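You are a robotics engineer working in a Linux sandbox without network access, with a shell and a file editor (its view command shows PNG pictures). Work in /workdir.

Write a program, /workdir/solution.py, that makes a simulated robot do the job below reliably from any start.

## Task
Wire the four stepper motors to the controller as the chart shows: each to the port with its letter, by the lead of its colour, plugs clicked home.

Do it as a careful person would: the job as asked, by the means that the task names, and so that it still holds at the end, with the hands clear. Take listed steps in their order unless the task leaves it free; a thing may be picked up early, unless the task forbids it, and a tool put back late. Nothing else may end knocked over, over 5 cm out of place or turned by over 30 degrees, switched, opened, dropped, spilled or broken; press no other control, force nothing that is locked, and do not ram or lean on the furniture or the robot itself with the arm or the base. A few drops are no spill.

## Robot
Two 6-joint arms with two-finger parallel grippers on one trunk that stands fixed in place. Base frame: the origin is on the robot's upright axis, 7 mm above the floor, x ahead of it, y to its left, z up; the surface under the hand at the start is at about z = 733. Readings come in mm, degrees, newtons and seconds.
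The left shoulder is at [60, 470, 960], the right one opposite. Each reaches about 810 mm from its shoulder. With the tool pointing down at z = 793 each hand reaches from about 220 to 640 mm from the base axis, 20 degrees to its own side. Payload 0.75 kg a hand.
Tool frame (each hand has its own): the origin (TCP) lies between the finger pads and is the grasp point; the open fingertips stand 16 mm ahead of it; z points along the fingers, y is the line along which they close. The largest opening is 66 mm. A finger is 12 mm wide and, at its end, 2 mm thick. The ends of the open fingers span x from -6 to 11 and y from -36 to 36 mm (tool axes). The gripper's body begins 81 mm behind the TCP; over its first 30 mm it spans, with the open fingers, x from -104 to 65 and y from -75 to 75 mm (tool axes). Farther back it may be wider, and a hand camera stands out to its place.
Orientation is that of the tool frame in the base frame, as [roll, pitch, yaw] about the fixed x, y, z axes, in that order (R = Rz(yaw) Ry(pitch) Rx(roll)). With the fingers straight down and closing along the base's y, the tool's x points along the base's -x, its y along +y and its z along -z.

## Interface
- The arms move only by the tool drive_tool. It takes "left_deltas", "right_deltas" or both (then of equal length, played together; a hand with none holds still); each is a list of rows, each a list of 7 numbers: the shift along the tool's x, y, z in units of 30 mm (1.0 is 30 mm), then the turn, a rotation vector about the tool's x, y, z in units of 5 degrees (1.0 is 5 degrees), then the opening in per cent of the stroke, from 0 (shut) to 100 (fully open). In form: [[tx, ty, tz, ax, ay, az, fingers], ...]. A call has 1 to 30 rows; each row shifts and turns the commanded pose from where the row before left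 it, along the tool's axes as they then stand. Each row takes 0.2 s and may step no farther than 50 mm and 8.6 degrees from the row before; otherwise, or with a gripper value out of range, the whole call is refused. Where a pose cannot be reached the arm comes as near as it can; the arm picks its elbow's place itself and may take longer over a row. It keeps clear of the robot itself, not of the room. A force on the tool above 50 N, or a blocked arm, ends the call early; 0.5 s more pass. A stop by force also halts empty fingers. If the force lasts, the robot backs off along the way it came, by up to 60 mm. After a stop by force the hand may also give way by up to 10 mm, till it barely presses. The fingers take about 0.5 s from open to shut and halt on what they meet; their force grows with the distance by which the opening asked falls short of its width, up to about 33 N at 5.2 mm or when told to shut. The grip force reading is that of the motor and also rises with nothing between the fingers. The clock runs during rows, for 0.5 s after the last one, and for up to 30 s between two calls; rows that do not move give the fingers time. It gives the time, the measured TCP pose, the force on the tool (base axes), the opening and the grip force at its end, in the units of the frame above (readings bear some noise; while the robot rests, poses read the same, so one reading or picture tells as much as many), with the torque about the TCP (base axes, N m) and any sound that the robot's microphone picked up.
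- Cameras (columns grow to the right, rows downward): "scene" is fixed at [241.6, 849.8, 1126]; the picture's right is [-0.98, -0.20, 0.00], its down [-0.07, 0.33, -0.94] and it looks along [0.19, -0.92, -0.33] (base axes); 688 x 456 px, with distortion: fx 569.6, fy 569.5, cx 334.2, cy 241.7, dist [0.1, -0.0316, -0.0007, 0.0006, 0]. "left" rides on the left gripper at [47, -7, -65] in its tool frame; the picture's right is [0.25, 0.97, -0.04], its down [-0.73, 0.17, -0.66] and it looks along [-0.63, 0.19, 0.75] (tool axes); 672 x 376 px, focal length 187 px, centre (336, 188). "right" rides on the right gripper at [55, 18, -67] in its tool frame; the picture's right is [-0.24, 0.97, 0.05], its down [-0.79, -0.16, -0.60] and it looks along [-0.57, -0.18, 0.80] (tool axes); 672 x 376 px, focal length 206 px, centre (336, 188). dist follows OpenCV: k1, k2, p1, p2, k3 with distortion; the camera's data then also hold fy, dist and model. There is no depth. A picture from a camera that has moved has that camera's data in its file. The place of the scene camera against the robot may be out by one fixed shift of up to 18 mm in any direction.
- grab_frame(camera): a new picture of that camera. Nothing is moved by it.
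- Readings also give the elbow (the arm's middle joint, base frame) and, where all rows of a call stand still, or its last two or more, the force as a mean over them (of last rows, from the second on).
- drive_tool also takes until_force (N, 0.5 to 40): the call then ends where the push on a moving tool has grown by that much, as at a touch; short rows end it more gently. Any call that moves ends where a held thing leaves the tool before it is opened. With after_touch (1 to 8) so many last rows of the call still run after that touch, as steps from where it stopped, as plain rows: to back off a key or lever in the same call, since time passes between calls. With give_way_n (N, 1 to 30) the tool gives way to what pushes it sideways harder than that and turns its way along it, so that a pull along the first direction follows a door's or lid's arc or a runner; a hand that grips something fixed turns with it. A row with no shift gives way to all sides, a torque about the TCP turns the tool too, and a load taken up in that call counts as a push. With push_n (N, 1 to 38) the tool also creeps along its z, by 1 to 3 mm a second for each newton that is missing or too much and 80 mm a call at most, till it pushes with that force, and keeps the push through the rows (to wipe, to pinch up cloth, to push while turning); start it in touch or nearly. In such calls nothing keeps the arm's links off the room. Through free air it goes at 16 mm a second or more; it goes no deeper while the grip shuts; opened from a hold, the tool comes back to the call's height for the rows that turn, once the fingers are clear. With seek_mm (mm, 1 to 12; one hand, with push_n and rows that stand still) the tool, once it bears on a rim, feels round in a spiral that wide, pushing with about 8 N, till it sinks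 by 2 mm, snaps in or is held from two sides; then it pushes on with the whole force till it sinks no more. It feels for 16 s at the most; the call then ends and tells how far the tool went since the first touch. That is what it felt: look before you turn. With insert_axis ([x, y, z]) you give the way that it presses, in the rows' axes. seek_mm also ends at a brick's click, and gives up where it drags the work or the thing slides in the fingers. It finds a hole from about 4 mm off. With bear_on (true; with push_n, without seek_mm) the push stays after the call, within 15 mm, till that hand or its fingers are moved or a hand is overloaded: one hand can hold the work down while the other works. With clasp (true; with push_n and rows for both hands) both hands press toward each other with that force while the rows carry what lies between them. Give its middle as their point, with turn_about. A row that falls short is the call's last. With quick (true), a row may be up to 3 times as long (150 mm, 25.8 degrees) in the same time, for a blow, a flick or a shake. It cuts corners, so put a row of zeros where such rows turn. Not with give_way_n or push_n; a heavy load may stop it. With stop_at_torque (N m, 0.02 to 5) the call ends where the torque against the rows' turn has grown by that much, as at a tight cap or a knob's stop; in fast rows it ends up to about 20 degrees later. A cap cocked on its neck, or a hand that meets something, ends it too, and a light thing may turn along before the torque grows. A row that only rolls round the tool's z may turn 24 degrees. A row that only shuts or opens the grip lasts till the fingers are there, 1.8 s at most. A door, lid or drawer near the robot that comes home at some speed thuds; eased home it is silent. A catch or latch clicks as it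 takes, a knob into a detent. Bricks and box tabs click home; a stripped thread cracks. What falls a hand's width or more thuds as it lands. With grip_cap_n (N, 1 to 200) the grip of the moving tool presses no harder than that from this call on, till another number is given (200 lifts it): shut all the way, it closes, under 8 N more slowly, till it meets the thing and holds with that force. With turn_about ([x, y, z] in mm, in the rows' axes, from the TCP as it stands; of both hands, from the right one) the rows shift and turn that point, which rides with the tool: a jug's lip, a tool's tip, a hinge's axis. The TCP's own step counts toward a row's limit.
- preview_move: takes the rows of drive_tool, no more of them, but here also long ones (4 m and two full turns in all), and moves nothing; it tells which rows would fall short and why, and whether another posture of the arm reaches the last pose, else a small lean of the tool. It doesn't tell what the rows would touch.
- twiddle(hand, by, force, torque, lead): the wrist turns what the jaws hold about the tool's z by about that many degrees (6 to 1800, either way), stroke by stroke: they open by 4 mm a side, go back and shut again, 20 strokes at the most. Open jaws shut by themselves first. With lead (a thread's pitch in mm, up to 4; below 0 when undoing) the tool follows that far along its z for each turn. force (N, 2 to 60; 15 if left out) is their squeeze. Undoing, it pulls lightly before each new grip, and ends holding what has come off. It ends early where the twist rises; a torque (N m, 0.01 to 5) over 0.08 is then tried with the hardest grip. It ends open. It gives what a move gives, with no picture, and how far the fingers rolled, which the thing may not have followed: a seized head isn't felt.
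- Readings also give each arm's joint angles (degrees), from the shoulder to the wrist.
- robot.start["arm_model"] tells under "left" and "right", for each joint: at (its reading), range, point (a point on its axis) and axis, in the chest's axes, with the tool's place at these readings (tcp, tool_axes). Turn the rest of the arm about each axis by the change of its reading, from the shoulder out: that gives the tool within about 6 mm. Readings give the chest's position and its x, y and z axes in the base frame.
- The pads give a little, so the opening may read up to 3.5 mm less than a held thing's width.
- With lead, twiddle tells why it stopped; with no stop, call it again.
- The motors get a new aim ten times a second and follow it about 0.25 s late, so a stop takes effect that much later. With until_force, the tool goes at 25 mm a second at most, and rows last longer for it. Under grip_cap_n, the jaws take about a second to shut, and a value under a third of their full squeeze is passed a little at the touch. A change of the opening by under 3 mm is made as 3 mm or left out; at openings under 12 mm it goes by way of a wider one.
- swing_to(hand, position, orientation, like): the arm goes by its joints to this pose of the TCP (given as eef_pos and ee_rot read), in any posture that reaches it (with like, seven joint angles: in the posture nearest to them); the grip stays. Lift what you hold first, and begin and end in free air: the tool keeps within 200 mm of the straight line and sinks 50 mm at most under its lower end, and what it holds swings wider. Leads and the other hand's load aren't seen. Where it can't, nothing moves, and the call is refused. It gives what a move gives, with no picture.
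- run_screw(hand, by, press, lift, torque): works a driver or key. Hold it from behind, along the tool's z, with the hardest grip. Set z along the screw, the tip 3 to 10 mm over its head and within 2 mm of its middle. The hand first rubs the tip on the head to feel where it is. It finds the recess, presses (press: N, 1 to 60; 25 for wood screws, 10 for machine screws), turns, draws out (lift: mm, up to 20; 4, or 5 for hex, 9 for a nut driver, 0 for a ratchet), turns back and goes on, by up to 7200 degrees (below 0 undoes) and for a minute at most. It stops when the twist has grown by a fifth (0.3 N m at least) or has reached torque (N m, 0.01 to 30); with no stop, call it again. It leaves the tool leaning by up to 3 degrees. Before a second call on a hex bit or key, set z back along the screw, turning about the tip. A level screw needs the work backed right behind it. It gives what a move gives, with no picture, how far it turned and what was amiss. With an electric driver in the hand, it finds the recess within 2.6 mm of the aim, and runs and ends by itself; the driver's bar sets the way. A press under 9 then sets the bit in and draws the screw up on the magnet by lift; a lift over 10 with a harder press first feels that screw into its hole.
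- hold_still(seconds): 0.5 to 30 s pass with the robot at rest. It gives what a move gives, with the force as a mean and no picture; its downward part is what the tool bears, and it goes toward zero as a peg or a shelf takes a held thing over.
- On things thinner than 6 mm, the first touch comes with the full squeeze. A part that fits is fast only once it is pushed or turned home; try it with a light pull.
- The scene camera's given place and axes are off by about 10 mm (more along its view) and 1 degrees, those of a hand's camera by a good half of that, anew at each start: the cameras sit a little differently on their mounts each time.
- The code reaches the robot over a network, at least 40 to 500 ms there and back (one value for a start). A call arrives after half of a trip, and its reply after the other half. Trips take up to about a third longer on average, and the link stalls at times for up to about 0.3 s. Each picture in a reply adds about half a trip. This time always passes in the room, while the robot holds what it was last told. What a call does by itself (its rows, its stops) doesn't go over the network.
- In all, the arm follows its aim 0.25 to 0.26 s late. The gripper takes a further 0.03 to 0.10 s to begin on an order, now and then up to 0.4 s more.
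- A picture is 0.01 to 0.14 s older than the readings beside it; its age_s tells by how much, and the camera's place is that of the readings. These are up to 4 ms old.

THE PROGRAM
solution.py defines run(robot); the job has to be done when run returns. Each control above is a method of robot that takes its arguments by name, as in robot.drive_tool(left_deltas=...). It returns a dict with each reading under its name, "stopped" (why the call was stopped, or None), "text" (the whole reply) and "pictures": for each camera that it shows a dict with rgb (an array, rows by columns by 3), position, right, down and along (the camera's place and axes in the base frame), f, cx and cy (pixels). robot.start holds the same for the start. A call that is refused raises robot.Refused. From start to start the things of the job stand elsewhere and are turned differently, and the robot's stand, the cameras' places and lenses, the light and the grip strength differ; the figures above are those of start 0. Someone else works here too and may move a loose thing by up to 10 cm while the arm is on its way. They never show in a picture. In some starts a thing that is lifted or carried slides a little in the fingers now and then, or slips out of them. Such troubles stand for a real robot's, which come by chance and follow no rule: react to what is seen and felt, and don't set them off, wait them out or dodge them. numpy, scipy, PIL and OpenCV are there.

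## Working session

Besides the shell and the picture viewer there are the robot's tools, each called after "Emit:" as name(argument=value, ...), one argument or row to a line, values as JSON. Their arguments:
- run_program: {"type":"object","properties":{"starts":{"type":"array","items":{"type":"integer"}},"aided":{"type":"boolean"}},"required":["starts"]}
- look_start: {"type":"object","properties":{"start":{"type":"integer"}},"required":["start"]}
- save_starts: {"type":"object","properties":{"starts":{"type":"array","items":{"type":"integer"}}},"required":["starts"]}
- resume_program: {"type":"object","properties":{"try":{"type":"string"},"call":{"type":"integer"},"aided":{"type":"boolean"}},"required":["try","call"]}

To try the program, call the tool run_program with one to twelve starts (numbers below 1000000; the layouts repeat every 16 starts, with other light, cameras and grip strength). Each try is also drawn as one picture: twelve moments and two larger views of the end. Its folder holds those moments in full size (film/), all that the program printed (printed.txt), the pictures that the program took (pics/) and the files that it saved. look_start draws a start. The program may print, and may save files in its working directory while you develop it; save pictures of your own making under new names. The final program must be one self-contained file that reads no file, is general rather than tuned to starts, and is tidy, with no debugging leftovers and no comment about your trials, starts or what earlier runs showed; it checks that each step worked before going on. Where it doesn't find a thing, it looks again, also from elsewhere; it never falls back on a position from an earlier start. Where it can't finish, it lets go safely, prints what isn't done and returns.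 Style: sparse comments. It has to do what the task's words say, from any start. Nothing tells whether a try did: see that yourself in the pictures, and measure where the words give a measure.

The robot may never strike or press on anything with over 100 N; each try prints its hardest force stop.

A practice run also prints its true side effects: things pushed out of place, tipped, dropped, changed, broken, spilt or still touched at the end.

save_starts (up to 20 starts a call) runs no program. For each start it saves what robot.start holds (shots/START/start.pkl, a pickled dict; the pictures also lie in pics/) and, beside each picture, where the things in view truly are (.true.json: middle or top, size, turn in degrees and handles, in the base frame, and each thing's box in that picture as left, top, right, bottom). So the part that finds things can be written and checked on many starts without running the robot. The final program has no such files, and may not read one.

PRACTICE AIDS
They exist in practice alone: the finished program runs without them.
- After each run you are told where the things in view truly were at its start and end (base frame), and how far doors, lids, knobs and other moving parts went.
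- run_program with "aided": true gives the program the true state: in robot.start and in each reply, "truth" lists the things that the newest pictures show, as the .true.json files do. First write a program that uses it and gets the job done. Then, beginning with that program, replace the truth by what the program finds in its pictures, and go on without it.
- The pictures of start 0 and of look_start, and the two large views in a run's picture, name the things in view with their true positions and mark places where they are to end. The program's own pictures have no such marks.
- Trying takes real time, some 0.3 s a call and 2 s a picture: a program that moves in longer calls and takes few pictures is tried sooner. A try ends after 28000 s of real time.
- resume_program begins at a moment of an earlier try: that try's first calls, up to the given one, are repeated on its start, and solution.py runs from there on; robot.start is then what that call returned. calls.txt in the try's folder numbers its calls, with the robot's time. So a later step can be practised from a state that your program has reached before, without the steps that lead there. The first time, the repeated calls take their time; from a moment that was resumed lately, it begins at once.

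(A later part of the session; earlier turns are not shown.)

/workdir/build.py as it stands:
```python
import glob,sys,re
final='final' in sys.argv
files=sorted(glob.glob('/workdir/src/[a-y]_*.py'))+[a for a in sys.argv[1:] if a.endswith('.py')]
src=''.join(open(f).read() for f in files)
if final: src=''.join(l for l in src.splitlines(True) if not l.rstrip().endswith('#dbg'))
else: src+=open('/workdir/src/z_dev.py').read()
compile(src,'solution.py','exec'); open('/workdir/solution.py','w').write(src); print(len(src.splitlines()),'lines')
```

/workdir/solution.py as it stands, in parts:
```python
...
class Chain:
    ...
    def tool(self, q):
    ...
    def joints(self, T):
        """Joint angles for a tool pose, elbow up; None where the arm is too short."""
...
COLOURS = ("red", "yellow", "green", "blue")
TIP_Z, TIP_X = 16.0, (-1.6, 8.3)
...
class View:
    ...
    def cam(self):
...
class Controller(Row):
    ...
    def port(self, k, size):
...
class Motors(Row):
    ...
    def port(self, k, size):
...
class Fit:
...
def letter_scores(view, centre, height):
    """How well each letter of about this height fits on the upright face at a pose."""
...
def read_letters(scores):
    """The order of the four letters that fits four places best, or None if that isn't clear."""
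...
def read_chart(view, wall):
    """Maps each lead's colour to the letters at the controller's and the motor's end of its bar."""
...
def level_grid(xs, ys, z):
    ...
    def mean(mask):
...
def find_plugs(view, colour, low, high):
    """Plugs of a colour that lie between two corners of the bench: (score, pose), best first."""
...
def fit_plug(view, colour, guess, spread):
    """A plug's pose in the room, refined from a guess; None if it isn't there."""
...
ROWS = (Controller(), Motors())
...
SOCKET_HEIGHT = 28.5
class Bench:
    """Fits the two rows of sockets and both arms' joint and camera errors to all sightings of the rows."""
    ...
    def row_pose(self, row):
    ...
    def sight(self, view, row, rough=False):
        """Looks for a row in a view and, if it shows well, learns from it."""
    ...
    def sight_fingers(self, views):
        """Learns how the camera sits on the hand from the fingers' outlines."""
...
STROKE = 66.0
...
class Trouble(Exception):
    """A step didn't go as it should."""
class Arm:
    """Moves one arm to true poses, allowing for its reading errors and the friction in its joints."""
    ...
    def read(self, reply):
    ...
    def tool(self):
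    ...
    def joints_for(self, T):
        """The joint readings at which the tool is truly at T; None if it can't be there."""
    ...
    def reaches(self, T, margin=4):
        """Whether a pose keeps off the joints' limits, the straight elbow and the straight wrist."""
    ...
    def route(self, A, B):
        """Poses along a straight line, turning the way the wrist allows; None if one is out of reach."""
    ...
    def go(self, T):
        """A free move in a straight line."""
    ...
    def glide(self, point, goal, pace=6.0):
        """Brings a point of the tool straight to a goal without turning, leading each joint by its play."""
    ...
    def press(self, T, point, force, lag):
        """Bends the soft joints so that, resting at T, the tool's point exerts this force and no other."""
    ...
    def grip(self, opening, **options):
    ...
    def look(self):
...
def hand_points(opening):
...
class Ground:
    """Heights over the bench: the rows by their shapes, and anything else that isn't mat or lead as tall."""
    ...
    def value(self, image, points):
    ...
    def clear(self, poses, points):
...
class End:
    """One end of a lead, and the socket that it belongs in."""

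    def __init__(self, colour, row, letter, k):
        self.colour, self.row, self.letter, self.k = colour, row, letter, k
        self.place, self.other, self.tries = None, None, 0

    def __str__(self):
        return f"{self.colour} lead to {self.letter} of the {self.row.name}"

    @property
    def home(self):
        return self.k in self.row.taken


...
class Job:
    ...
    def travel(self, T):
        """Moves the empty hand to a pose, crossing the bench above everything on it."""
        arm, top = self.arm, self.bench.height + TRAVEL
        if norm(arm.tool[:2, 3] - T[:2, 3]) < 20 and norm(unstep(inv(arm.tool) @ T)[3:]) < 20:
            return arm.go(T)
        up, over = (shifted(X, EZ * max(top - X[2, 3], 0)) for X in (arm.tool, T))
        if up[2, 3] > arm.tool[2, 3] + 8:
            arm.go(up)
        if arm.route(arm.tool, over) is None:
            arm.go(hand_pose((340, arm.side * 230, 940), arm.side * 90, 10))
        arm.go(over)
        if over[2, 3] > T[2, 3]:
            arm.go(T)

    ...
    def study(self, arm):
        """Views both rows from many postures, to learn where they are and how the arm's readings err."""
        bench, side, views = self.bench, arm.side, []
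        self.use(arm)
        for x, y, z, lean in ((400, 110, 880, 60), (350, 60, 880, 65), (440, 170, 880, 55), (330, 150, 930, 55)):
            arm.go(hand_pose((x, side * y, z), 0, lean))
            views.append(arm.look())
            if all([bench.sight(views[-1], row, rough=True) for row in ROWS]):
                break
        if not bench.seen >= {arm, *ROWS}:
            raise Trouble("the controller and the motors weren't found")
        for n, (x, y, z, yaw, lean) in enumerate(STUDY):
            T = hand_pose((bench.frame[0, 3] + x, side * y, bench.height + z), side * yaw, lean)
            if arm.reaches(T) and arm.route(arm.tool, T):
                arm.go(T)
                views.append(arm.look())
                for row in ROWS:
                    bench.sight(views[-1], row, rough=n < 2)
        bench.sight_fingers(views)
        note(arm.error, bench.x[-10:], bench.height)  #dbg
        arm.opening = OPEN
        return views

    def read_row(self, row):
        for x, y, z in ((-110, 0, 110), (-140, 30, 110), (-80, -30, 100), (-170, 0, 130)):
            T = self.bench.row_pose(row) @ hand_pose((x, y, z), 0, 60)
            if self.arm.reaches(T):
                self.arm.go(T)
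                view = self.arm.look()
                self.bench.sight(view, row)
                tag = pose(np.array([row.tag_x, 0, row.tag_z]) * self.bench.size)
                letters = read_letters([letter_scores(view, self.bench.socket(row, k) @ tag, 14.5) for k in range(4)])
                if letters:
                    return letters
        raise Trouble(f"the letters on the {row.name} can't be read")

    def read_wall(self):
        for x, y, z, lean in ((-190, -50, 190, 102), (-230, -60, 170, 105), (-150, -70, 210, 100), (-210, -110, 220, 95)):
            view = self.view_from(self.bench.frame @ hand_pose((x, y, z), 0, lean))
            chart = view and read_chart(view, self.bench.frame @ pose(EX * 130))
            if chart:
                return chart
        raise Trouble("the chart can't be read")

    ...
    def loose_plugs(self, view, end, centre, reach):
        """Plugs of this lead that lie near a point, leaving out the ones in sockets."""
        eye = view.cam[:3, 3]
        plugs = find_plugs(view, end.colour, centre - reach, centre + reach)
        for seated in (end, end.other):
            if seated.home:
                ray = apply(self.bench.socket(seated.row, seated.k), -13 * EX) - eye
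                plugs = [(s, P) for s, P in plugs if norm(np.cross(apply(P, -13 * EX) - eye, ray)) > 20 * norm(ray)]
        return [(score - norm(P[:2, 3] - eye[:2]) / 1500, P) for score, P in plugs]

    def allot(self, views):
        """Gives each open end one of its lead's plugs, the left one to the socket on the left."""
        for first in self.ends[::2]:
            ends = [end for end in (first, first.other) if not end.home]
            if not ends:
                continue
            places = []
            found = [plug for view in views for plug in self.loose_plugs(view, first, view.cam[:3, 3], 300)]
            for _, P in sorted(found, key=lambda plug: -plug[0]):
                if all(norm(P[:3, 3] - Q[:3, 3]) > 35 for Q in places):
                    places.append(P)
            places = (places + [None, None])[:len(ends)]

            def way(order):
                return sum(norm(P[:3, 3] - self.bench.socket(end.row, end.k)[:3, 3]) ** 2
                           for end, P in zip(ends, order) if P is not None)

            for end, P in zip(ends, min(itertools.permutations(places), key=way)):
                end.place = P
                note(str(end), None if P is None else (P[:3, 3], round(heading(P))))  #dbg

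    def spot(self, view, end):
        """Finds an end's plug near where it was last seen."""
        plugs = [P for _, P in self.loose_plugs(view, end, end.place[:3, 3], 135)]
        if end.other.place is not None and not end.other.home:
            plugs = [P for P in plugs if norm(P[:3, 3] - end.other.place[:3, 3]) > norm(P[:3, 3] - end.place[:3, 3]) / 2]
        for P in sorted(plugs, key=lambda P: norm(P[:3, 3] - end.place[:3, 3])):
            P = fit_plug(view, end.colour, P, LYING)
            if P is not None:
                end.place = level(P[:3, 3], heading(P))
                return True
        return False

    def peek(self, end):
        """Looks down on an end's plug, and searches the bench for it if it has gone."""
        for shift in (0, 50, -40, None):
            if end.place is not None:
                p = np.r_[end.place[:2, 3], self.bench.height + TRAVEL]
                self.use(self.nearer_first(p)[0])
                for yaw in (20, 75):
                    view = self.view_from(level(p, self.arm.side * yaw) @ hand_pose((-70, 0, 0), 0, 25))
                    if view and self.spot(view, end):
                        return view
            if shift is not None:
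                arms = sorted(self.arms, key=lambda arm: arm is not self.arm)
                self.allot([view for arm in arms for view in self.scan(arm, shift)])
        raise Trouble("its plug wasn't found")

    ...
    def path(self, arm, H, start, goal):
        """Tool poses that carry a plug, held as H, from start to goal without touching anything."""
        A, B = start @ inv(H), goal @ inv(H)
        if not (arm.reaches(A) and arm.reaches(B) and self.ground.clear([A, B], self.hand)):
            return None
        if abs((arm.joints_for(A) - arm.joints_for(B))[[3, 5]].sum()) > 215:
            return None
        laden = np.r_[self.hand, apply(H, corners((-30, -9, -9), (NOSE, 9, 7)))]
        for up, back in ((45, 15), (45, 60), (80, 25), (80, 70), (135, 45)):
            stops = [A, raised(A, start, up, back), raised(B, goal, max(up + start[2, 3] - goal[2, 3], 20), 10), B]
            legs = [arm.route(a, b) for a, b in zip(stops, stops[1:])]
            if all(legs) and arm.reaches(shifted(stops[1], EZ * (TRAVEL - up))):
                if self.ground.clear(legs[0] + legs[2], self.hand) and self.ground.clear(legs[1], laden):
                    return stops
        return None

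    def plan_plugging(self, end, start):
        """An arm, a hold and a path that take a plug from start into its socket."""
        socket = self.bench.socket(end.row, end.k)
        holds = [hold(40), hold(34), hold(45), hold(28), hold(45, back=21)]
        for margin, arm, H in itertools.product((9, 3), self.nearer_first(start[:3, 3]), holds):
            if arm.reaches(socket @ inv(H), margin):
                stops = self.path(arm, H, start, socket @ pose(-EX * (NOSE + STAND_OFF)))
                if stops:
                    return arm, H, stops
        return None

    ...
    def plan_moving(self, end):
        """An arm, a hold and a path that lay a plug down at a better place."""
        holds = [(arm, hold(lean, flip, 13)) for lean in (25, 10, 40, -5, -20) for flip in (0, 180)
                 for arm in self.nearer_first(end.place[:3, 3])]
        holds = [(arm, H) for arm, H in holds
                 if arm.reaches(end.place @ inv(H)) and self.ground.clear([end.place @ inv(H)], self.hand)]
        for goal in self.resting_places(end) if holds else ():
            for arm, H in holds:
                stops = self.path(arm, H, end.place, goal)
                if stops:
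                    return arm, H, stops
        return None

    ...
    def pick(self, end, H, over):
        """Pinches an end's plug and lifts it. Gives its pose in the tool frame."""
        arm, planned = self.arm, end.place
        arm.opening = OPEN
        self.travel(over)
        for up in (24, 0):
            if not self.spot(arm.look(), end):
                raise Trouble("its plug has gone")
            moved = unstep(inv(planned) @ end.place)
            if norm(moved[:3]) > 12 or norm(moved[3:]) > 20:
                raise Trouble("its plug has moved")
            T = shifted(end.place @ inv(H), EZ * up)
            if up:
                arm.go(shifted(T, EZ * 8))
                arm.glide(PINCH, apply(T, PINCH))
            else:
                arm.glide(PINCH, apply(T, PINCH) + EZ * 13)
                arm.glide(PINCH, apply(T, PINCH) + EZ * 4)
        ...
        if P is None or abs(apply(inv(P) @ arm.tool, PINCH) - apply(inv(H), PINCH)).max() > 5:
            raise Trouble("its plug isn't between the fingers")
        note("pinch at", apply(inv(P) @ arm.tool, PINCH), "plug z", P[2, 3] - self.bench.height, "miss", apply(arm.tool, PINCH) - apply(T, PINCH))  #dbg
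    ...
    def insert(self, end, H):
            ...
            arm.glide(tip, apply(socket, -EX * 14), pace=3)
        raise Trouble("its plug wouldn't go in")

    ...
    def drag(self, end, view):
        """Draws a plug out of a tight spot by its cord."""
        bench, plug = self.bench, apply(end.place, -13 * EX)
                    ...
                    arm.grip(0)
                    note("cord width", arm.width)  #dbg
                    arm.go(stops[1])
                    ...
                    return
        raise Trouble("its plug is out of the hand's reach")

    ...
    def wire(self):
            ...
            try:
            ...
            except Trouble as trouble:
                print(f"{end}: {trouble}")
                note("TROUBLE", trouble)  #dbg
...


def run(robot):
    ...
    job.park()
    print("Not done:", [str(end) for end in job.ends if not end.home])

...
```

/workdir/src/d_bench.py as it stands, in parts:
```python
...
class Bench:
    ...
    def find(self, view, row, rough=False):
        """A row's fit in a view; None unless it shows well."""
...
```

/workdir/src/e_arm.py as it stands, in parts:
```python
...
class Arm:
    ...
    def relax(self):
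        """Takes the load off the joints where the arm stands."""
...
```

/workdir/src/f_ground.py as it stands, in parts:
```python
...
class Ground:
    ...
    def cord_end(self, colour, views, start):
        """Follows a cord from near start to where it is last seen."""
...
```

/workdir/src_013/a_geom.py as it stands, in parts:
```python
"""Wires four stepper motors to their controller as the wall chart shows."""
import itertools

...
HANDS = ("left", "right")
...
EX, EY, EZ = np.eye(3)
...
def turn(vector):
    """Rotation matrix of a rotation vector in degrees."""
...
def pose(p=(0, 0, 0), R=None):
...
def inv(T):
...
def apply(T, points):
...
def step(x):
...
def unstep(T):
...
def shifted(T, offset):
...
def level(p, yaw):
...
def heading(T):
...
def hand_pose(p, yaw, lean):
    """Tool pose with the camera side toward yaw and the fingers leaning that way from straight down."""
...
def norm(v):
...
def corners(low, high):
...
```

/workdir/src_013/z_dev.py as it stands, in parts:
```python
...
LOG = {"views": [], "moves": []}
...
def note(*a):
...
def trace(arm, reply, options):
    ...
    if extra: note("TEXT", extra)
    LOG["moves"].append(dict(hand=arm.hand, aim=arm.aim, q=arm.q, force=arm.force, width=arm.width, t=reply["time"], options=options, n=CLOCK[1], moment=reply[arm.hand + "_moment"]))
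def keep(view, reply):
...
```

```bash
cd /workdir && cat > src/g_job.py <<'E'


# ---------------------------------------------------------------- the job

PINCH = np.array([3.35, 0, 13])
OPEN, WIDE, NOSE, STAND_OFF, TRAVEL = 27.0, 44.0, 9.0, 22.0, 150.0
LYING, SEATED = (4, 4, 2, 1, 1, 10), (3, 0.7, 0.4, 1, 1, 1.5)
SQUARE, ASKEW = (4, 0.7, 0.1, 0.3, 0.1, 1), (4, 0.7, 4, 0.3, 6, 1)
STUDY = [(-75, 230, 125, -25, 50), (-100, 200, 135, -50, 40), (-70, 170, 150, 0, 20), (-110, 170, 150, 90, 30),
         (-100, 140, 135, 55, 35), (-95, 70, 125, 20, 45), (-90, 130, 110, 0, 50)]
PROBES = [(0, 0), (0, 1.7), (0, -1.7), (0, 0), (0, 3.4), (0, -3.4)]


class End:
    """One end of a lead, and the socket that it belongs in."""

    def __init__(self, colour, row, letter, k):
        self.colour, self.row, self.letter, self.k = colour, row, letter, k
        self.place, self.other, self.tries, self.misses, self.clicked = None, None, 0, 0, False

    def __str__(self):
        return f"{self.colour} lead to {self.letter} of the {self.row.name}"

    @property
    def plugged(self):
        return self.k in self.row.taken


def hold(lean, flip=0, back=15):
    """A plug's pose in the tool frame when pinched by its sides, the fingertips level with its underside."""
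    T = hand_pose((-back, 0, 0), flip, lean) @ pose(-PINCH)
    return inv(shifted(T, -EZ * (7 + apply(T, [(x, 0, TIP_Z) for x in TIP_X])[:, 2].min())))


PLUGGING_HOLDS = [hold(40), hold(34), hold(45), hold(28), hold(45, back=21)]
MOVING_HOLDS = [hold(lean, flip, 13) for lean in (25, 10, 40, -5, -20) for flip in (0, 180)]


def raised(T, plug, up, back=0):
    return shifted(T, EZ * up - plug[:3, 0] * back)


class Job:
    def __init__(self, robot):
        self.bench = Bench()
        left, right = self.arms = [Arm(robot, hand, self.bench) for hand in HANDS]
        left.partner, right.partner = right, left
        self.arm, self.ends, self.ground, self.view = None, [], None, None
        self.hand = hand_points(OPEN)
        for row in ROWS:
            row.taken.clear()

    def socket(self, end):
        return self.bench.socket(end.row, end.k)

    # ---- getting about

    def park(self):
        if self.arm:
            self.travel(hand_pose((280, self.arm.side * 380, 1000), self.arm.side * 70, 10))
            self.arm = None

    def use(self, arm):
        if arm is not self.arm:
            self.park()
            self.arm = arm

    def travel(self, T):
        """Moves the empty hand to a pose, crossing the bench above everything on it."""
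        arm, top = self.arm, self.bench.height + TRAVEL
        if norm(arm.tool[:2, 3] - T[:2, 3]) < 20 and norm(unstep(inv(arm.tool) @ T)[3:]) < 20:
            return arm.go(T)
        up, over = (shifted(X, EZ * max(top - X[2, 3], 0)) for X in (arm.tool, T))
        if up[2, 3] > arm.tool[2, 3] + 8:
            arm.go(up)
        if arm.route(arm.tool, over) is None:
            arm.go(hand_pose((340, arm.side * 230, 940), arm.side * 90, 10))
        arm.go(over)
        if over[2, 3] > T[2, 3]:
            arm.go(T)

    def view_from(self, T):
        if not self.arm.reaches(T, 2):
            return None
        self.arm.opening = WIDE
        self.travel(T)
        return self.arm.look()

    def nearer_first(self, point):
        return sorted(self.arms, key=lambda arm: norm(point - arm.chain.shoulder))

    # ---- looking the bench over

    def study(self, arm):
        """Views both rows from many postures, to learn where they are and how the arm's readings err."""
        bench, side, views = self.bench, arm.side, []
        self.use(arm)
        arm.opening = STROKE
        for x, y, z, lean in ((400, 110, 880, 60), (350, 60, 880, 65), (440, 170, 880, 55), (330, 150, 930, 55)):
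            arm.go(hand_pose((x, side * y, z), 0, lean))
            views.append(arm.look())
            if all([bench.sight(views[-1], row, rough=True) for row in ROWS]):
                break
        if not bench.seen >= {arm, *ROWS}:
            raise Trouble("the controller and the motors weren't found")
        for n, (x, y, z, yaw, lean) in enumerate(STUDY):
            T = hand_pose((bench.frame[0, 3] + x, side * y, bench.height + z), side * yaw, lean)
            if arm.reaches(T) and arm.route(arm.tool, T):
                arm.go(T)
                views.append(arm.look())
                for row in ROWS:
                    bench.sight(views[-1], row, rough=n < 2)
        bench.sight_fingers(views)
        note(arm.error, bench.x[-10:], bench.height, arm.lag.T)  #dbg
        return views

    def read_row(self, row):
        for x, y, z in ((-110, 0, 110), (-140, 30, 110), (-80, -30, 100), (-170, 0, 130)):
            T = self.bench.row_pose(row) @ hand_pose((x, y, z), 0, 60)
            if self.arm.reaches(T):
                self.arm.go(T)
                view = self.arm.look()
                self.bench.sight(view, row)
                tag = pose(np.array([row.tag_x, 0, row.tag_z]) * self.bench.size)
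                letters = read_letters([letter_scores(view, self.bench.socket(row, k) @ tag, 14.5) for k in range(4)])
                if letters:
                    return letters
        raise Trouble(f"the letters on the {row.name} can't be read")

    def read_wall(self):
        for x, y, z, lean in ((-190, -50, 190, 102), (-230, -60, 170, 105), (-150, -70, 210, 100), (-210, -110, 220, 95)):
            view = self.view_from(self.bench.frame @ hand_pose((x, y, z), 0, lean))
            chart = view and read_chart(view, self.bench.frame @ pose(EX * 130))
            if chart:
                return chart
        raise Trouble("the chart can't be read")

    def scan(self, arm, shift=0):
        self.use(arm)
        spots = ((320, 90, 0), (450, 260, 0), (300, 290, 0), (340, 390, 70))[:3 + (arm.side > 0)]
        views = [self.view_from(hand_pose((x + shift, arm.side * y, self.bench.height + 185), arm.side * yaw, 15))
                 for x, y, yaw in spots]
        return [view for view in views if view]

    def survey(self):
        left, right = self.arms
        for self.arm in self.arms:
            self.park()
        views = self.study(right)
        letters = [None, self.read_row(ROWS[1])]
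        chart = self.read_wall()
        scans = self.scan(right)
        views += self.study(left)
        letters[0] = self.read_row(ROWS[0])
        scans += self.scan(left)
        self.ground = Ground(self.bench, views + scans)
        LOG["ground"] = self.ground.heights  #dbg
        for colour, pair in chart.items():
            a, b = (End(colour, row, letter, order.index(letter)) for row, letter, order in zip(ROWS, pair, letters))
            a.other, b.other = b, a
            self.ends += [a, b]
        self.allot(scans)

    # ---- finding the plugs

    def loose_plugs(self, view, end, centre, reach):
        """Plugs of this lead that lie near a point, leaving out the ones in sockets."""
        eye = view.cam[:3, 3]
        plugs = find_plugs(view, end.colour, centre - reach, centre + reach)
        for seated in (end, end.other):
            if seated.plugged:
                ray = apply(self.socket(seated), -13 * EX) - eye
                plugs = [(s, P) for s, P in plugs if norm(np.cross(apply(P, -13 * EX) - eye, ray)) > 20 * norm(ray)]
        return [(score - norm(P[:2, 3] - eye[:2]) / 1500, P) for score, P in plugs]

    def allot(self, views):
        """Gives each open end one of its lead's plugs, the left one to the socket on the left."""
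        for first in self.ends[::2]:
            ends = [end for end in (first, first.other) if not end.plugged]
            if not ends:
                continue
            places = []
            found = [plug for view in views for plug in self.loose_plugs(view, first, view.cam[:3, 3], 300)]
            for _, P in sorted(found, key=lambda plug: -plug[0]):
                if all(norm(P[:3, 3] - Q[:3, 3]) > 35 for Q in places):
                    places.append(P)
            if len(places) < len(ends):
                start = places[0] if places else self.socket(ends[0].other)
                places.append(self.ground.cord_end(first.colour, views, start[:3, 3]))
                note("CORD END")  #dbg
            places = (places + [None])[:len(ends)]

            def way(order):
                return sum(norm(P[:3, 3] - self.socket(end)[:3, 3]) ** 2 for end, P in zip(ends, order) if P is not None)

            for end, P in zip(ends, min(itertools.permutations(places), key=way)):
                end.place = P
                note("at", str(end), None if P is None else (P[:3, 3], round(heading(P))))  #dbg

    def spot(self, view, end):
        """Finds an end's plug near where it was last seen."""
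        plugs = [P for _, P in self.loose_plugs(view, end, end.place[:3, 3], 135)]
        if end.other.place is not None and not end.other.plugged:
            plugs = [P for P in plugs if norm(P[:3, 3] - end.other.place[:3, 3]) > norm(P[:3, 3] - end.place[:3, 3]) / 2]
        for P in sorted(plugs, key=lambda P: norm(P[:3, 3] - end.place[:3, 3])) + [end.place]:
            P = fit_plug(view, end.colour, [P, P @ pose(EZ * 2, turn(EX * 90))], LYING)
            if P is not None:
                end.place = level(np.r_[P[:2, 3], self.bench.height + 7], heading(P))
                return True
        return False

    def peek(self, end):
        """Looks down on where an end's plug should be, and on the plugs about it. True if it is there."""
        p = np.r_[end.place[:2, 3], self.bench.height + TRAVEL]
        self.use(self.nearer_first(p)[0])
        poses = [level(p, self.arm.side * yaw) @ hand_pose((-70, 0, 0), 0, 25) for yaw in (20, 75, -15, 120)]
        for T in [T for T in poses if self.arm.reaches(T)][:2]:
            self.view = self.view_from(T)
            if self.spot(self.view, end):
                for other in self.ends:
                    if other is not end and not other.plugged and other.place is not None:
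                        if norm(other.place[:2, 3] - p[:2]) < 170:
                            self.spot(self.view, other)
                return True
        return False

    # ---- planning

    def path(self, arm, H, start, goal):
        """Tool poses that carry a plug, held as H, from start to goal without touching anything."""
        A, B = start @ inv(H), goal @ inv(H)
        if not (arm.reaches(A) and arm.reaches(B) and self.ground.clear([A, B], self.hand)):
            return None
        if abs((arm.joints_for(A) - arm.joints_for(B))[[3, 5]].sum()) > 215:
            return None
        laden = np.r_[self.hand, apply(H, corners((-30, -9, -9), (NOSE, 9, 7)))]
        for up, back in ((45, 15), (45, 60), (80, 25), (80, 70), (135, 45)):
            stops = [A, raised(A, start, up, back), raised(B, goal, max(up + start[2, 3] - goal[2, 3], 20), 10), B]
            legs = [arm.route(a, b) for a, b in zip(stops, stops[1:])]
            if all(legs) and arm.reaches(shifted(stops[1], EZ * (TRAVEL - up))):
                lift, cross, sink = (map(arm.true_tool, leg) for leg in legs)
                if self.ground.clear([*lift, *sink], self.hand) and self.ground.clear(cross, laden):
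                    return stops
        return None

    def plan_plugging(self, end, start):
        """An arm, a hold and a path that take a plug from start into its socket."""
        socket = self.socket(end)
        for margin, arm, H in itertools.product((9, 3), self.nearer_first(start[:3, 3]), PLUGGING_HOLDS):
            if arm.reaches(socket @ inv(H), margin):
                stops = self.path(arm, H, start, socket @ pose(-EX * (NOSE + STAND_OFF)))
                if stops:
                    return arm, H, stops
        return None

    def resting_places(self, end):
        """Places on the mat from which a plug can be taken to its socket, those free of cords first."""
        def littered(P):
            patch = apply(P, level_grid(np.arange(-45.0, 14), np.arange(-20.0, 21), -4))
            return sum(self.view.at(colour, patch).mean() for colour in COLOURS if colour != end.colour) > 0.01

        places = [self.socket(end) @ level((x, y, 7 - SOCKET_HEIGHT), yaw) for x, y, yaw in
                  itertools.product((-110, -150, -80, -190, -230), (0, -50, 50, -100, 100), (0, 35, -35))]
        for P in sorted(places, key=littered):
            if all(norm(P[:3, 3] - Q[:3, 3]) > 60 for Q in self.ground.plugs) and self.plan_plugging(end, P):
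                yield P

    def plan_moving(self, end):
        """An arm, a hold and a path that lay a plug down at a better place."""
        holds = [(arm, H) for H in MOVING_HOLDS for arm in self.nearer_first(end.place[:3, 3])
                 if arm.reaches(end.place @ inv(H)) and self.ground.clear([end.place @ inv(H)], self.hand)]
        for goal in itertools.islice(self.resting_places(end), 12 * bool(holds)):
            for arm, H in holds:
                stops = self.path(arm, H, end.place, goal)
                if stops:
                    return arm, H, stops
        return None

    # ---- picking up and laying down

    def touch_down(self, T):
        """Lowers the open fingers to about T, till their tips rest lightly on the mat."""
        arm = self.arm
        for up in (19, 17, 16):
            arm.glide(shifted(T, EZ * up))
            if norm(arm.tool[:2, 3] - T[:2, 3]) < 1.5:
                break
        arm.glide(shifted(T, EZ * 8), free=False)
        for down in (1, 3, 5, 7):
            arm.glide(shifted(T, -EZ * down), free=False)
            note("  down", down, arm.tool[:3, 3] - T[:3, 3], arm.force)  #dbg
            if arm.tool[2, 3] - T[2, 3] + down > 2:
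                return

    def pick(self, end, H, over):
        """Pinches an end's plug and lifts it. Gives its pose in the tool frame."""
        arm, planned = self.arm, end.place
        arm.opening = WIDE
        self.travel(over)
        for first in (True, False):
            if not self.spot(arm.look(), end):
                raise Trouble("its plug has gone")
            moved = unstep(inv(planned) @ end.place)
            if norm(moved[:3]) > 12 or norm(moved[3:]) > 20:
                raise Trouble("its plug has moved")
            if first:
                arm.opening = OPEN
                arm.glide(shifted(end.place @ inv(H), EZ * 25), pace=8)
        self.touch_down(end.place @ inv(H))
        x = (inv(arm.tool @ H) @ end.place)[0, 3]
        arm.grip(0)
        note("width", arm.width / self.bench.size, "x", x)  #dbg
        H = H @ pose((x, 0, 7 * (self.bench.size - 1)))
        if not self.grips(13):
            H = self.see_held(arm.look(), end, H, 4)
        arm.go(over)
        return H

    def grips(self, width):
        return abs(self.arm.width - width * self.bench.size) < 1.6

    def see_held(self, view, end, H, slack):
        """The held plug's pose in the tool frame. Its height there is kept unless it is seen to have shifted."""
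        if not self.grips(17):
            raise Trouble("its plug isn't between the fingers")
        P = self.arm.tool @ H
        square, askew = (fit_plug(view, end.colour, [P], spread) for spread in (SQUARE, ASKEW))
        note("held", *[None if Q is None else unstep(inv(P @ pose(EX * 9)) @ Q @ pose(EX * 9)) for Q in (square, askew)])  #dbg
        if square is not None and abs((inv(P) @ square)[0, 3]) < slack:
            if askew is None or norm(apply(askew, EX * NOSE) - apply(square, EX * NOSE)) < 3.5:
                return inv(self.arm.tool) @ square
        guesses = [P @ step([x - 15, 0, 0, 0, pitch, 0]) @ pose(EX * 15) for x in (0, -5, 5) for pitch in (0, -15, 15)]
        askew = fit_plug(view, end.colour, guesses, ASKEW)
        note("ASKEW", askew is not None and unstep(inv(P) @ askew))  #dbg
        if askew is None:
            raise Trouble("its plug has slipped in the fingers")
        return inv(self.arm.tool) @ askew

    def let_go(self):
        arm = self.arm
        arm.grip(max(OPEN, min(arm.width + 8, WIDE)))
        arm.glide(shifted(arm.tool, EZ * 25 - arm.tool[:3, 2] * 20), pace=10)

    def set_down(self, end, H, T):
        """Lays the held plug on the mat; one that is held edgewise is rolled so that it tips flat."""
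        arm, end.place = self.arm, T @ H
        arm.go(shifted(T, EZ * 45))
        for roll in (60, -60) if self.grips(13) else ():
            rolled = end.place @ pose(R=turn(EX * roll)) @ inv(H)
            rolled = shifted(rolled, EZ * (self.bench.height + 6 - apply(rolled, self.hand)[:, 2].min()))
            if arm.route(arm.tool, rolled) and self.ground.clear([rolled], self.hand):
                arm.go(rolled)
                break
        else:
            arm.glide(shifted(T, EZ * 12), pace=10)
            arm.glide(shifted(T, EZ * 2), free=False)
        self.let_go()

    def free_hand(self, end):
        """Gently gets rid of whatever the hand holds."""
        arm, frame = self.arm, self.bench.frame
        if arm is None or arm.tool[2, 3] > self.bench.height + 60 and arm.opening:
            return
        x, _, z = apply(inv(frame) @ arm.tool, PINCH)
        if arm.opening == 0 and arm.width > 1.5 and z > 16 and not end.plugged:
            arm.go(shifted(arm.tool, frame[:3, 0] * min(-110 - x, 0)))
            arm.glide(shifted(arm.tool, EZ * (11 - z)), free=False)
            end.place = level(apply(arm.tool, PINCH), heading(arm.tool))
        self.let_go()

    def drag(self, end):
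        """Draws a plug out of a tight spot by its cord."""
        bench, plug = self.bench, apply(end.place, -13 * EX)
        grid = level_grid(*(np.arange(c - 220, c + 220, 1.5) for c in plug[:2]), bench.height + 2)
        cords = {colour: grid[self.view.at(colour, grid) > 0.3] for colour in COLOURS}
        cord, others = cords.pop(end.colour), np.concatenate([*cords.values(), [plug]])
        local = apply(inv(bench.frame), plug)
        out = np.clip(local, (-200, -200, -99), (-150, 200, 99)) - local - EX
        hand, tips, pieces = hand_points(18), pose((-PINCH[0], 0, -TIP_Z)), []
        for distance in range(45, 200, 10):
            piece = cord[abs(norm(cord - plug) - distance) < 9]
            if len(piece) > 12:
                centre = piece.mean(0)
                _, spread, axes = np.linalg.svd((piece - centre) / np.sqrt(len(piece)), full_matrices=False)
                if spread[1] < 2.2 and spread[0] < 9:
                    pieces.append((distance + 80 * (norm(others - centre).min() < 15), distance, centre, axes[0]))
        for _, distance, centre, along in sorted(pieces, key=lambda piece: piece[0]):
            goal = apply(inv(bench.frame), centre) + out / norm(out) * (70 + distance / 4)
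            goal = apply(bench.frame, np.clip(goal, (-260, -280, 20), (-90, 280, 20)))
            yaw = np.degrees(np.arctan2(along[1], along[0]))
            for arm, flip in itertools.product(self.nearer_first(centre), (0, 180)):
                A, B = (hand_pose(p, yaw + flip, 0) @ tips for p in (centre - 2 * EZ, goal))
                stops = [shifted(A, EZ * TRAVEL), shifted(A, EZ * 20), B]
                legs = [arm.route(a, b) for a, b in zip(stops, stops[1:])]
                if arm.reaches(A) and all(legs) and self.ground.clear([A, *map(arm.true_tool, legs[1])], hand):
                    note("drag", distance, centre, goal, arm.hand)  #dbg
                    self.use(arm)
                    arm.opening = 18
                    self.travel(shifted(A, EZ * 30))
                    self.touch_down(A)
                    arm.grip(0)
                    note("cord width", arm.width)  #dbg
                    arm.go(stops[1])
                    arm.glide(B, pace=10)
                    arm.glide(shifted(B, -EZ * 12))
                    end.place = shifted(end.place, (goal - centre) * [0.7, 0.7, 0])
                    return self.let_go()
        raise Trouble("its plug is out of the hand's reach")

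    # ---- plugging in

    def see_socket(self, view, end):
        fit, socket = self.bench.find(view, end.row), self.socket(end)
        return pose(apply(view.cam @ fit.T, end.row.port(end.k, fit.size)), socket[:3, :3]) if fit else socket

    def push(self, end, socket, tip, force, poses=None):
        """Pushes the held plug into a socket, listening for its click. Gives the tip's place in the socket."""
        arm = self.arm
        text = arm.press(tip, socket[:3, 0] * force, poses or [shifted(arm.tool, socket[:3, 0] * 2)])
        end.clicked |= "snap" in text or "click" in text
        note("  push", force, len(poses or ""), apply(inv(socket) @ arm.tool, tip), arm.force, arm.chain.joints(arm.aim) - arm.q)  #dbg
        return apply(inv(socket) @ arm.tool, tip)

    def push_home(self, end, socket, tip):
        """Pushes a plug whose nose is in the socket harder and harder, rocking it where it sticks."""
        arm = self.arm
        start = now = apply(inv(socket) @ arm.tool, tip)
        for force in range(14, 36, 3):
            last = end.clicked
            before, now = now, self.push(end, socket, tip, force)
            if last or norm(arm.force) > 41 or now[0] > NOSE + 3 or norm((now - start)[1:]) > 3:
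                break
            if not end.clicked and now[0] - before[0] < 0.4:
                pivot = pose(apply(arm.tool, tip), socket[:3, :3])
                rocks = [pivot @ step([1, 0, 0, 0, pitch, yaw]) @ inv(pivot) @ arm.tool
                         for pitch, yaw in ((1.5, 0), (0, 1.5), (-1.5, 0), (0, -1.5), (0, 0))]
                now = self.push(end, socket, tip, min(force, 24), rocks)
        arm.relax()

    def insert(self, end, H):
        """Finds the socket's mouth with the held plug and pushes it in. Gives False if it stays out."""
        arm, nose, socket = self.arm, pose(EX * NOSE * self.bench.size), self.socket(end)

        def at(*tip):
            return socket @ pose(tip) @ inv(H @ nose)

        end.clicked = False
        for aside in (0, 1.5, -1.5):
            if not self.ground.clear([at(-5, 0, 0)], self.hand) or not arm.reaches(at(NOSE, 0, 0), 1):
                break
            arm.go(at(-STAND_OFF, 0, 0))
            arm.glide(at(-10, 0, 0), pace=3)
            view = arm.look()
            socket = self.see_socket(view, end) @ pose(EY * aside)
            before, H = H, self.see_held(view, end, H, 0.8)
            if norm(unstep(inv(before) @ H)) > 5:
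                continue
            tip = (H @ nose)[:3, 3]
            for x in (-7, -5, -3, -1.3, 0.3):
                arm.glide(at(x, 0, 0), free=x < -2)
                note("  creep", x, apply(inv(socket) @ arm.tool, tip))  #dbg
            for n, (y, z) in enumerate(PROBES):
                if n:
                    self.push(end, socket, tip, 1, [at(0, y, z)] * 2)
                for force in (4, 8, 12):
                    depth = self.push(end, socket, tip, force)[0]
                if depth > 3:
                    self.push_home(end, socket, tip)
                    break
            else:
                arm.relax()
            note("INSERT", end.clicked, "probe", n, apply(inv(socket) @ arm.tool, tip), arm.q)  #dbg
            if end.clicked or abs(apply(inv(socket) @ arm.tool, tip)[0] - NOSE) < 2.5:
                return True
            arm.press(tip, -socket[:3, 0] * 3, [at(-5, 0, 0)])
            arm.glide(at(-STAND_OFF, 0, 0), free=False)
        return False

    def inspect(self, end):
        """Checks a plug in its socket, and presses it again if it hasn't clicked or stands out."""
        socket = self.socket(end)
        arm, H = next((arm, H) for arm in sorted(self.arms, key=lambda arm: arm is not self.arm)
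                      for H in PLUGGING_HOLDS if arm.reaches(socket @ inv(H), 3))
        self.use(arm)
        for last in (False, False, True):
            arm.opening = WIDE
            self.travel(raised(socket @ inv(H), socket, 30, 15))
            view = arm.look()
            socket = self.see_socket(view, end)
            P = fit_plug(view, end.colour, [socket, socket @ pose(-EX * 5)], SEATED)
            if P is None:
                end.row.taken.discard(end.k)
                end.place, end.clicked = None, False
                raise Trouble("its plug isn't in the socket")
            gap = -(inv(socket) @ P)[0, 3]
            note("GAP", str(end), gap, end.clicked)  #dbg
            if gap < 1.8 and end.clicked or last:
                end.clicked &= gap < 1.8
                return
            arm.opening, T = OPEN, socket @ pose(-EX * gap) @ inv(H)
            for up in (20, 10, 2):
                arm.glide(shifted(T, EZ * up))
            arm.grip(0)
            if self.grips(17):
                heard, end.clicked = end.clicked, False
                self.push_home(end, socket, apply(inv(arm.tool) @ socket, EX * (NOSE - gap)))
                end.clicked |= heard
            self.let_go()

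    # ---- the whole

    def work_on(self, end):
        """Takes the next step with an end: plugs it in, or brings its plug to where that can be done."""
        if end.plugged:
            return self.inspect(end)
        seen = end.place is not None and self.peek(end)
        if not seen:
            arms = sorted(self.arms, key=lambda arm: arm is not self.arm)
            self.allot([view for arm in arms for view in self.scan(arm, (-40, 0, 50)[end.tries % 3])])
            if end.place is None:
                raise Trouble("its plug wasn't found")
            seen = self.peek(end)
        self.ground.plugs = [e.place for e in self.ends if e is not end and e.place is not None]
        seen &= end.misses % 4 < 3
        plugging = seen and self.plan_plugging(end, end.place)
        plan = plugging or seen and self.plan_moving(end)
        note("WORK", str(end), end.place[:3, 3], heading(end.place), "PLUG" if plugging else "MOVE" if plan else "DRAG", plan and plan[0].hand, plan and round(np.degrees(np.arccos(-plan[1][2, 2]))))  #dbg
        if not plan:
            return self.drag(end)
        arm, planned, stops = plan
        self.use(arm)
        H = self.pick(end, planned, stops[1])
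        arm.go(stops[2])
        if not plugging:
            return self.set_down(end, planned, stops[3])
        if not self.grips(13) and self.insert(end, H):
            end.row.taken.add(end.k)
            end.place = self.socket(end)
            self.let_go()
            return self.inspect(end)
        for P in self.resting_places(end):
            if arm.route(arm.tool, P @ inv(planned)) and self.ground.clear([P @ inv(planned)], self.hand):
                arm.go(stops[2])
                return self.set_down(end, planned, P @ inv(planned))
        raise Trouble("its plug wouldn't go in")

    def attempt(self, action, end):
        try:
            action(end)
            end.misses = 0
        except Trouble as trouble:
            print(f"{end}: {trouble}")
            note("TROUBLE", trouble)  #dbg
            end.misses += 1
            for _ in range(3):
                with contextlib.suppress(Trouble):
                    return self.free_hand(end)

    def urgency(self, end):
        """Lead by lead from the back of the bench, the more exposed plug first; what gives trouble waits."""
        if end.place is None:
            return -(end.tries // 4), -1
        places = [apply(inv(self.bench.frame), e.place[:3, 3]) for e in (end, end.other) if e.place is not None]
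        exposure = max(-self.ground.value(self.ground.inland, end.place[:3, 3]), places[0][1] - 320)
        return -(end.tries // 4), end.tries % 4 > 0, end.other.plugged, round(np.mean(places, 0)[0]), exposure

    def wire(self):
        for _ in range(3):
            while open_ends := [end for end in self.ends if not (end.plugged and end.clicked) and end.tries < 12]:
                end = max(open_ends, key=self.urgency)
                end.tries += 1 + 3 * end.plugged
                self.attempt(self.work_on, end)
            plugged = sorted((end for end in self.ends if end.plugged), key=lambda end: self.socket(end)[1, 3])
            for end in plugged:
                self.attempt(self.inspect, end)
            if all(end.clicked for end in plugged):
                return


def run(robot):
    job = Job(robot)
    try:
        job.survey()
        job.wire()
    except (Trouble, robot.Refused) as trouble:
        print("Giving up:", trouble)
    with contextlib.suppress(Trouble, robot.Refused):
        job.park()
    missing = [str(end) for end in job.ends if not (end.plugged and end.clicked)] if job.ends else ["all leads"]
    print("Not done: " + ", ".join(missing) if missing else "All eight plugs are home.")
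E
sed -i 's/^import itertools/import contextlib\nimport itertools/' src/a_geom.py
python3 - <<'E'
f='/workdir/src/z_dev.py'; s=open(f).read()
s=s.replace('moment=reply[arm.hand + "_moment"]))','moment=reply[arm.hand + "_moment"], lag=arm.lag.copy(), truth=[t for t in reply.get("truth") or [] if "plug" in t["name"]]))')
open(f,'w').write(s)
E
python3 build.py && python3 -m pyflakes solution.py 2>&1 | head; cat t9.py | head -30
```

```text
1632 lines
python3.13: No module named pyflakes
from off import *
ims=[]
for s in (1,3,4,5,6,7,8,9,11,14):
    j,b,V=offline_job('runs/011_start%d'%s); sc=tagged(b,V,'scan'); t=time.time()
    QUIET[0]=0;j.ground=Ground(b,tagged(b,V,'cal')+sc);QUIET[0]=1
    for c,l in zip(COLOURS,'XYZE'):
        e=[End(c,r,l,o.index(l)) for r,o in zip(ROWS,('XYZE','ZXEY'))]; e[0].other,e[1].other=e[::-1]; j.ends+=e
    j.allot(sc); out=''
    for e in j.ends:
        if e.place is None: out+=' NONE'; continue
        p=j.plan_plugging(e,e.place); k=''
        if not p: p=j.plan_moving(e); k='MOVE-'
        if k: out+=' | '+e.colour[0]+'(%.0f,%.0f,%.0f)'%(*e.place[:2,3],heading(e.place))+(' %s%s%.0f/%.0f'%(k,p[0].hand[0],np.degrees(np.arccos(-p[2][0][2,2])),p[2][1][2,3]-p[2][0][2,3]) if p else ' DRAG')
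    print(s,'%.1fs'%(time.time()-t),out)
    ims.append(np.ascontiguousarray(cv2.applyColorMap(np.uint8(np.clip(j.ground.heights+20+10*(j.ground.inland>0),0,170)*1.5),cv2.COLORMAP_VIRIDIS).transpose(1,0,2)[::-1,::-1][:190]))
mont(ims[:9],'v/m.jpg',3); print(len(j.hand))
```

```bash
cd /workdir && ls && wc -l src/*.py && cat src/a_*.py src/b_chain.py
```

```text
X.pkl
ba0.py
base.py
build.py
dev1.py
dev2.py
dev3.py
dev4.py
dev5.py
dev6.py
dev7.py
dev8.py
exp
fits.pkl
fits2.pkl
mont.py
off.py
pics
runs
shots
solution.py
src
src_013
start0
t1.py
t10.py
t11.py
t12.py
t2.py
t3.py
t4.py
t5.py
t6.py
t7.py
t8.py
t9.py
v
zoom.py
   96 src/a_geom.py
   60 src/b_chain.py
  485 src/c_vision.py
  106 src/d_bench.py
  168 src/e_arm.py
   98 src/f_ground.py
  590 src/g_job.py
   29 src/z_dev.py
 1632 total
"""Wires four stepper motors to their controller as the wall chart shows."""
import contextlib
import itertools

import cv2
import numpy as np
from scipy.spatial.transform import Rotation

HANDS = ("left", "right")
SIDE = {"left": 1, "right": -1}
EX, EY, EZ = np.eye(3)


# ---------------------------------------------------------------- geometry

def turn(vector):
    """Rotation matrix of a rotation vector in degrees."""
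    return cv2.Rodrigues(np.radians(np.asarray(vector, float)))[0]


def turn_of(R):
    return Rotation.from_matrix(R).as_rotvec(degrees=True)


def pose(p=(0, 0, 0), R=None):
    T = np.eye(4)
    T[:3, 3] = p
    if R is not None:
        T[:3, :3] = R
    return T


def inv(T):
    return pose(-T[:3, :3].T @ T[:3, 3], T[:3, :3].T)


def apply(T, points):
    return np.asarray(points, float) @ T[:3, :3].T + T[:3, 3]


def step(x):
    return pose(x[:3], turn(x[3:6]))


def unstep(T):
    return np.r_[T[:3, 3], turn_of(T[:3, :3])]


def shifted(T, offset):
    return pose(T[:3, 3] + offset, T[:3, :3])


def level(p, yaw):
    return pose(p, turn(EZ * yaw))


def heading(T):
    return float(np.degrees(np.arctan2(T[1, 0], T[0, 0])))


def wrap(angle):
    return (angle + 180) % 360 - 180


def hand_pose(p, yaw, lean):
    """Tool pose with the camera side toward yaw and the fingers leaning that way from straight down."""
    return pose(p, turn(EZ * yaw) @ turn(-EY * lean) @ np.diag([1.0, -1, -1]))


def between(A, B, t):
    return pose(A[:3, 3] + t * (B[:3, 3] - A[:3, 3]), A[:3, :3] @ turn(t * turn_of(A[:3, :3].T @ B[:3, :3])))


def norm(v):
    return np.linalg.norm(v, axis=-1)


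def jacobian(fun, x, h=1e-4):
    r = fun(x)
    return r, np.stack([(fun(x + d) - r) / h for d in np.eye(len(x)) * h], 1)


def hidden(eye, points, boxes):
    """Which points are behind one of the boxes (low corner, high corner) as seen from eye."""
    ray = eye - points
    ray = np.where(np.abs(ray) < 1e-9, 1e-9, ray)
    out = np.zeros(len(points), bool)
    for low, high in boxes:
        a, b = (np.add(low, 0.05) - points) / ray, (np.subtract(high, 0.05) - points) / ray
        out |= np.maximum(np.minimum(a, b).max(1), 0) < np.minimum(np.maximum(a, b).min(1), 1)
    return out


def corners(low, high):
    return np.array(list(itertools.product(*zip(low, high))), float)


# ---------------------------------------------------------------- kinematics

JOINTS = [0, 1, 3, 4, 5, 6]


class Chain:
    """Waist, shoulder, elbow and a spherical wrist, with the lengths of the robot's arm model."""

    def __init__(self, model, chest):
        at = np.array(model["at"])[JOINTS]
        points = np.array(model["point"])[JOINTS] + chest
        self.range = np.array(model["range"])[JOINTS]
        self.sense = np.sign(model["axis"][0][2])
        self.shoulder = points[1]
        upper = points[2] - points[1]
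        self.upper, self.fore = norm(upper), norm(points[4] - points[2])
        self.hand = norm(np.add(model["tcp"], chest) - points[4])
        self.crank = np.degrees(np.arctan2(upper @ turn(EZ * self.sense * at[0])[:, 0], upper[2])) - at[1]

    def frames(self, q):
        """Tool pose, and a point on and the direction of each joint's axis."""
        s = self.sense
        waist = turn(EZ * s * q[0])
        elbow = self.shoulder + waist @ turn(EY * (q[1] + self.crank))[:, 2] * self.upper
        fore = waist @ turn(EY * (q[1] + q[2])) @ turn(EZ * s * q[3])
        wrist = elbow + fore[:, 2] * self.fore
        R = fore @ turn(EY * q[4]) @ turn(EZ * s * q[5])
        points = np.array([self.shoulder, self.shoulder, elbow, wrist, wrist, wrist])
        axes = np.array([s * EZ, waist[:, 1], waist[:, 1], s * fore[:, 2], fore[:, 1], s * R[:, 2]])
        return pose(wrist + R[:, 2] * self.hand, R), points, axes

    def tool(self, q):
        return self.frames(q)[0]

    def joints(self, T):
        """Joint angles for a tool pose, elbow up; where the arm is too short, it points that way."""
        w, a, b = T[:3, 3] - T[:3, 2] * self.hand - self.shoulder, self.upper, self.fore
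        d = np.clip(norm(w), abs(a - b) + 1, 0.9992 * (a + b))
        waist = np.degrees(np.arctan2(w[1], w[0]))
        slope = np.degrees(np.arccos(w[2] / norm(w)))
        upper = slope - np.degrees(np.arccos((a * a + d * d - b * b) / (2 * a * d))) - self.crank
        fore = slope + np.degrees(np.arccos((b * b + d * d - a * a) / (2 * b * d)))
        R = (turn(EZ * waist) @ turn(EY * fore)).T @ T[:3, :3]
        roll, bend, spin = np.degrees([np.arctan2(R[1, 2], R[0, 2]), np.arccos(np.clip(R[2, 2], -1, 1)),
                                       np.arctan2(R[2, 1], -R[2, 0])])
        return np.array([self.sense * waist, upper, fore - upper, self.sense * roll, bend, self.sense * spin])

    def lever(self, q, point):
        """Matrix from force (N) and moment (N m) at a point to the joints' torques."""
        _, points, axes = self.frames(q)
        return np.c_[np.cross(axes, point - points) / 1000, axes]

    def weight(self, q):
        """Rough torque of the arm's own weight on each joint."""
        T, points, axes = self.frames(q)
        masses = [(0.8, 0.3 * points[1] + 0.7 * points[2], 2), (0.8, 0.45 * points[2] + 0.55 * points[3], 3),
                  (0.85, apply(T, [-12, 0, -95]), 6)]
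        return sum(9.81e-3 * kg * np.cross(centre - points, axes)[:, 2] * (np.arange(6) < n) for kg, centre, n in masses)
```

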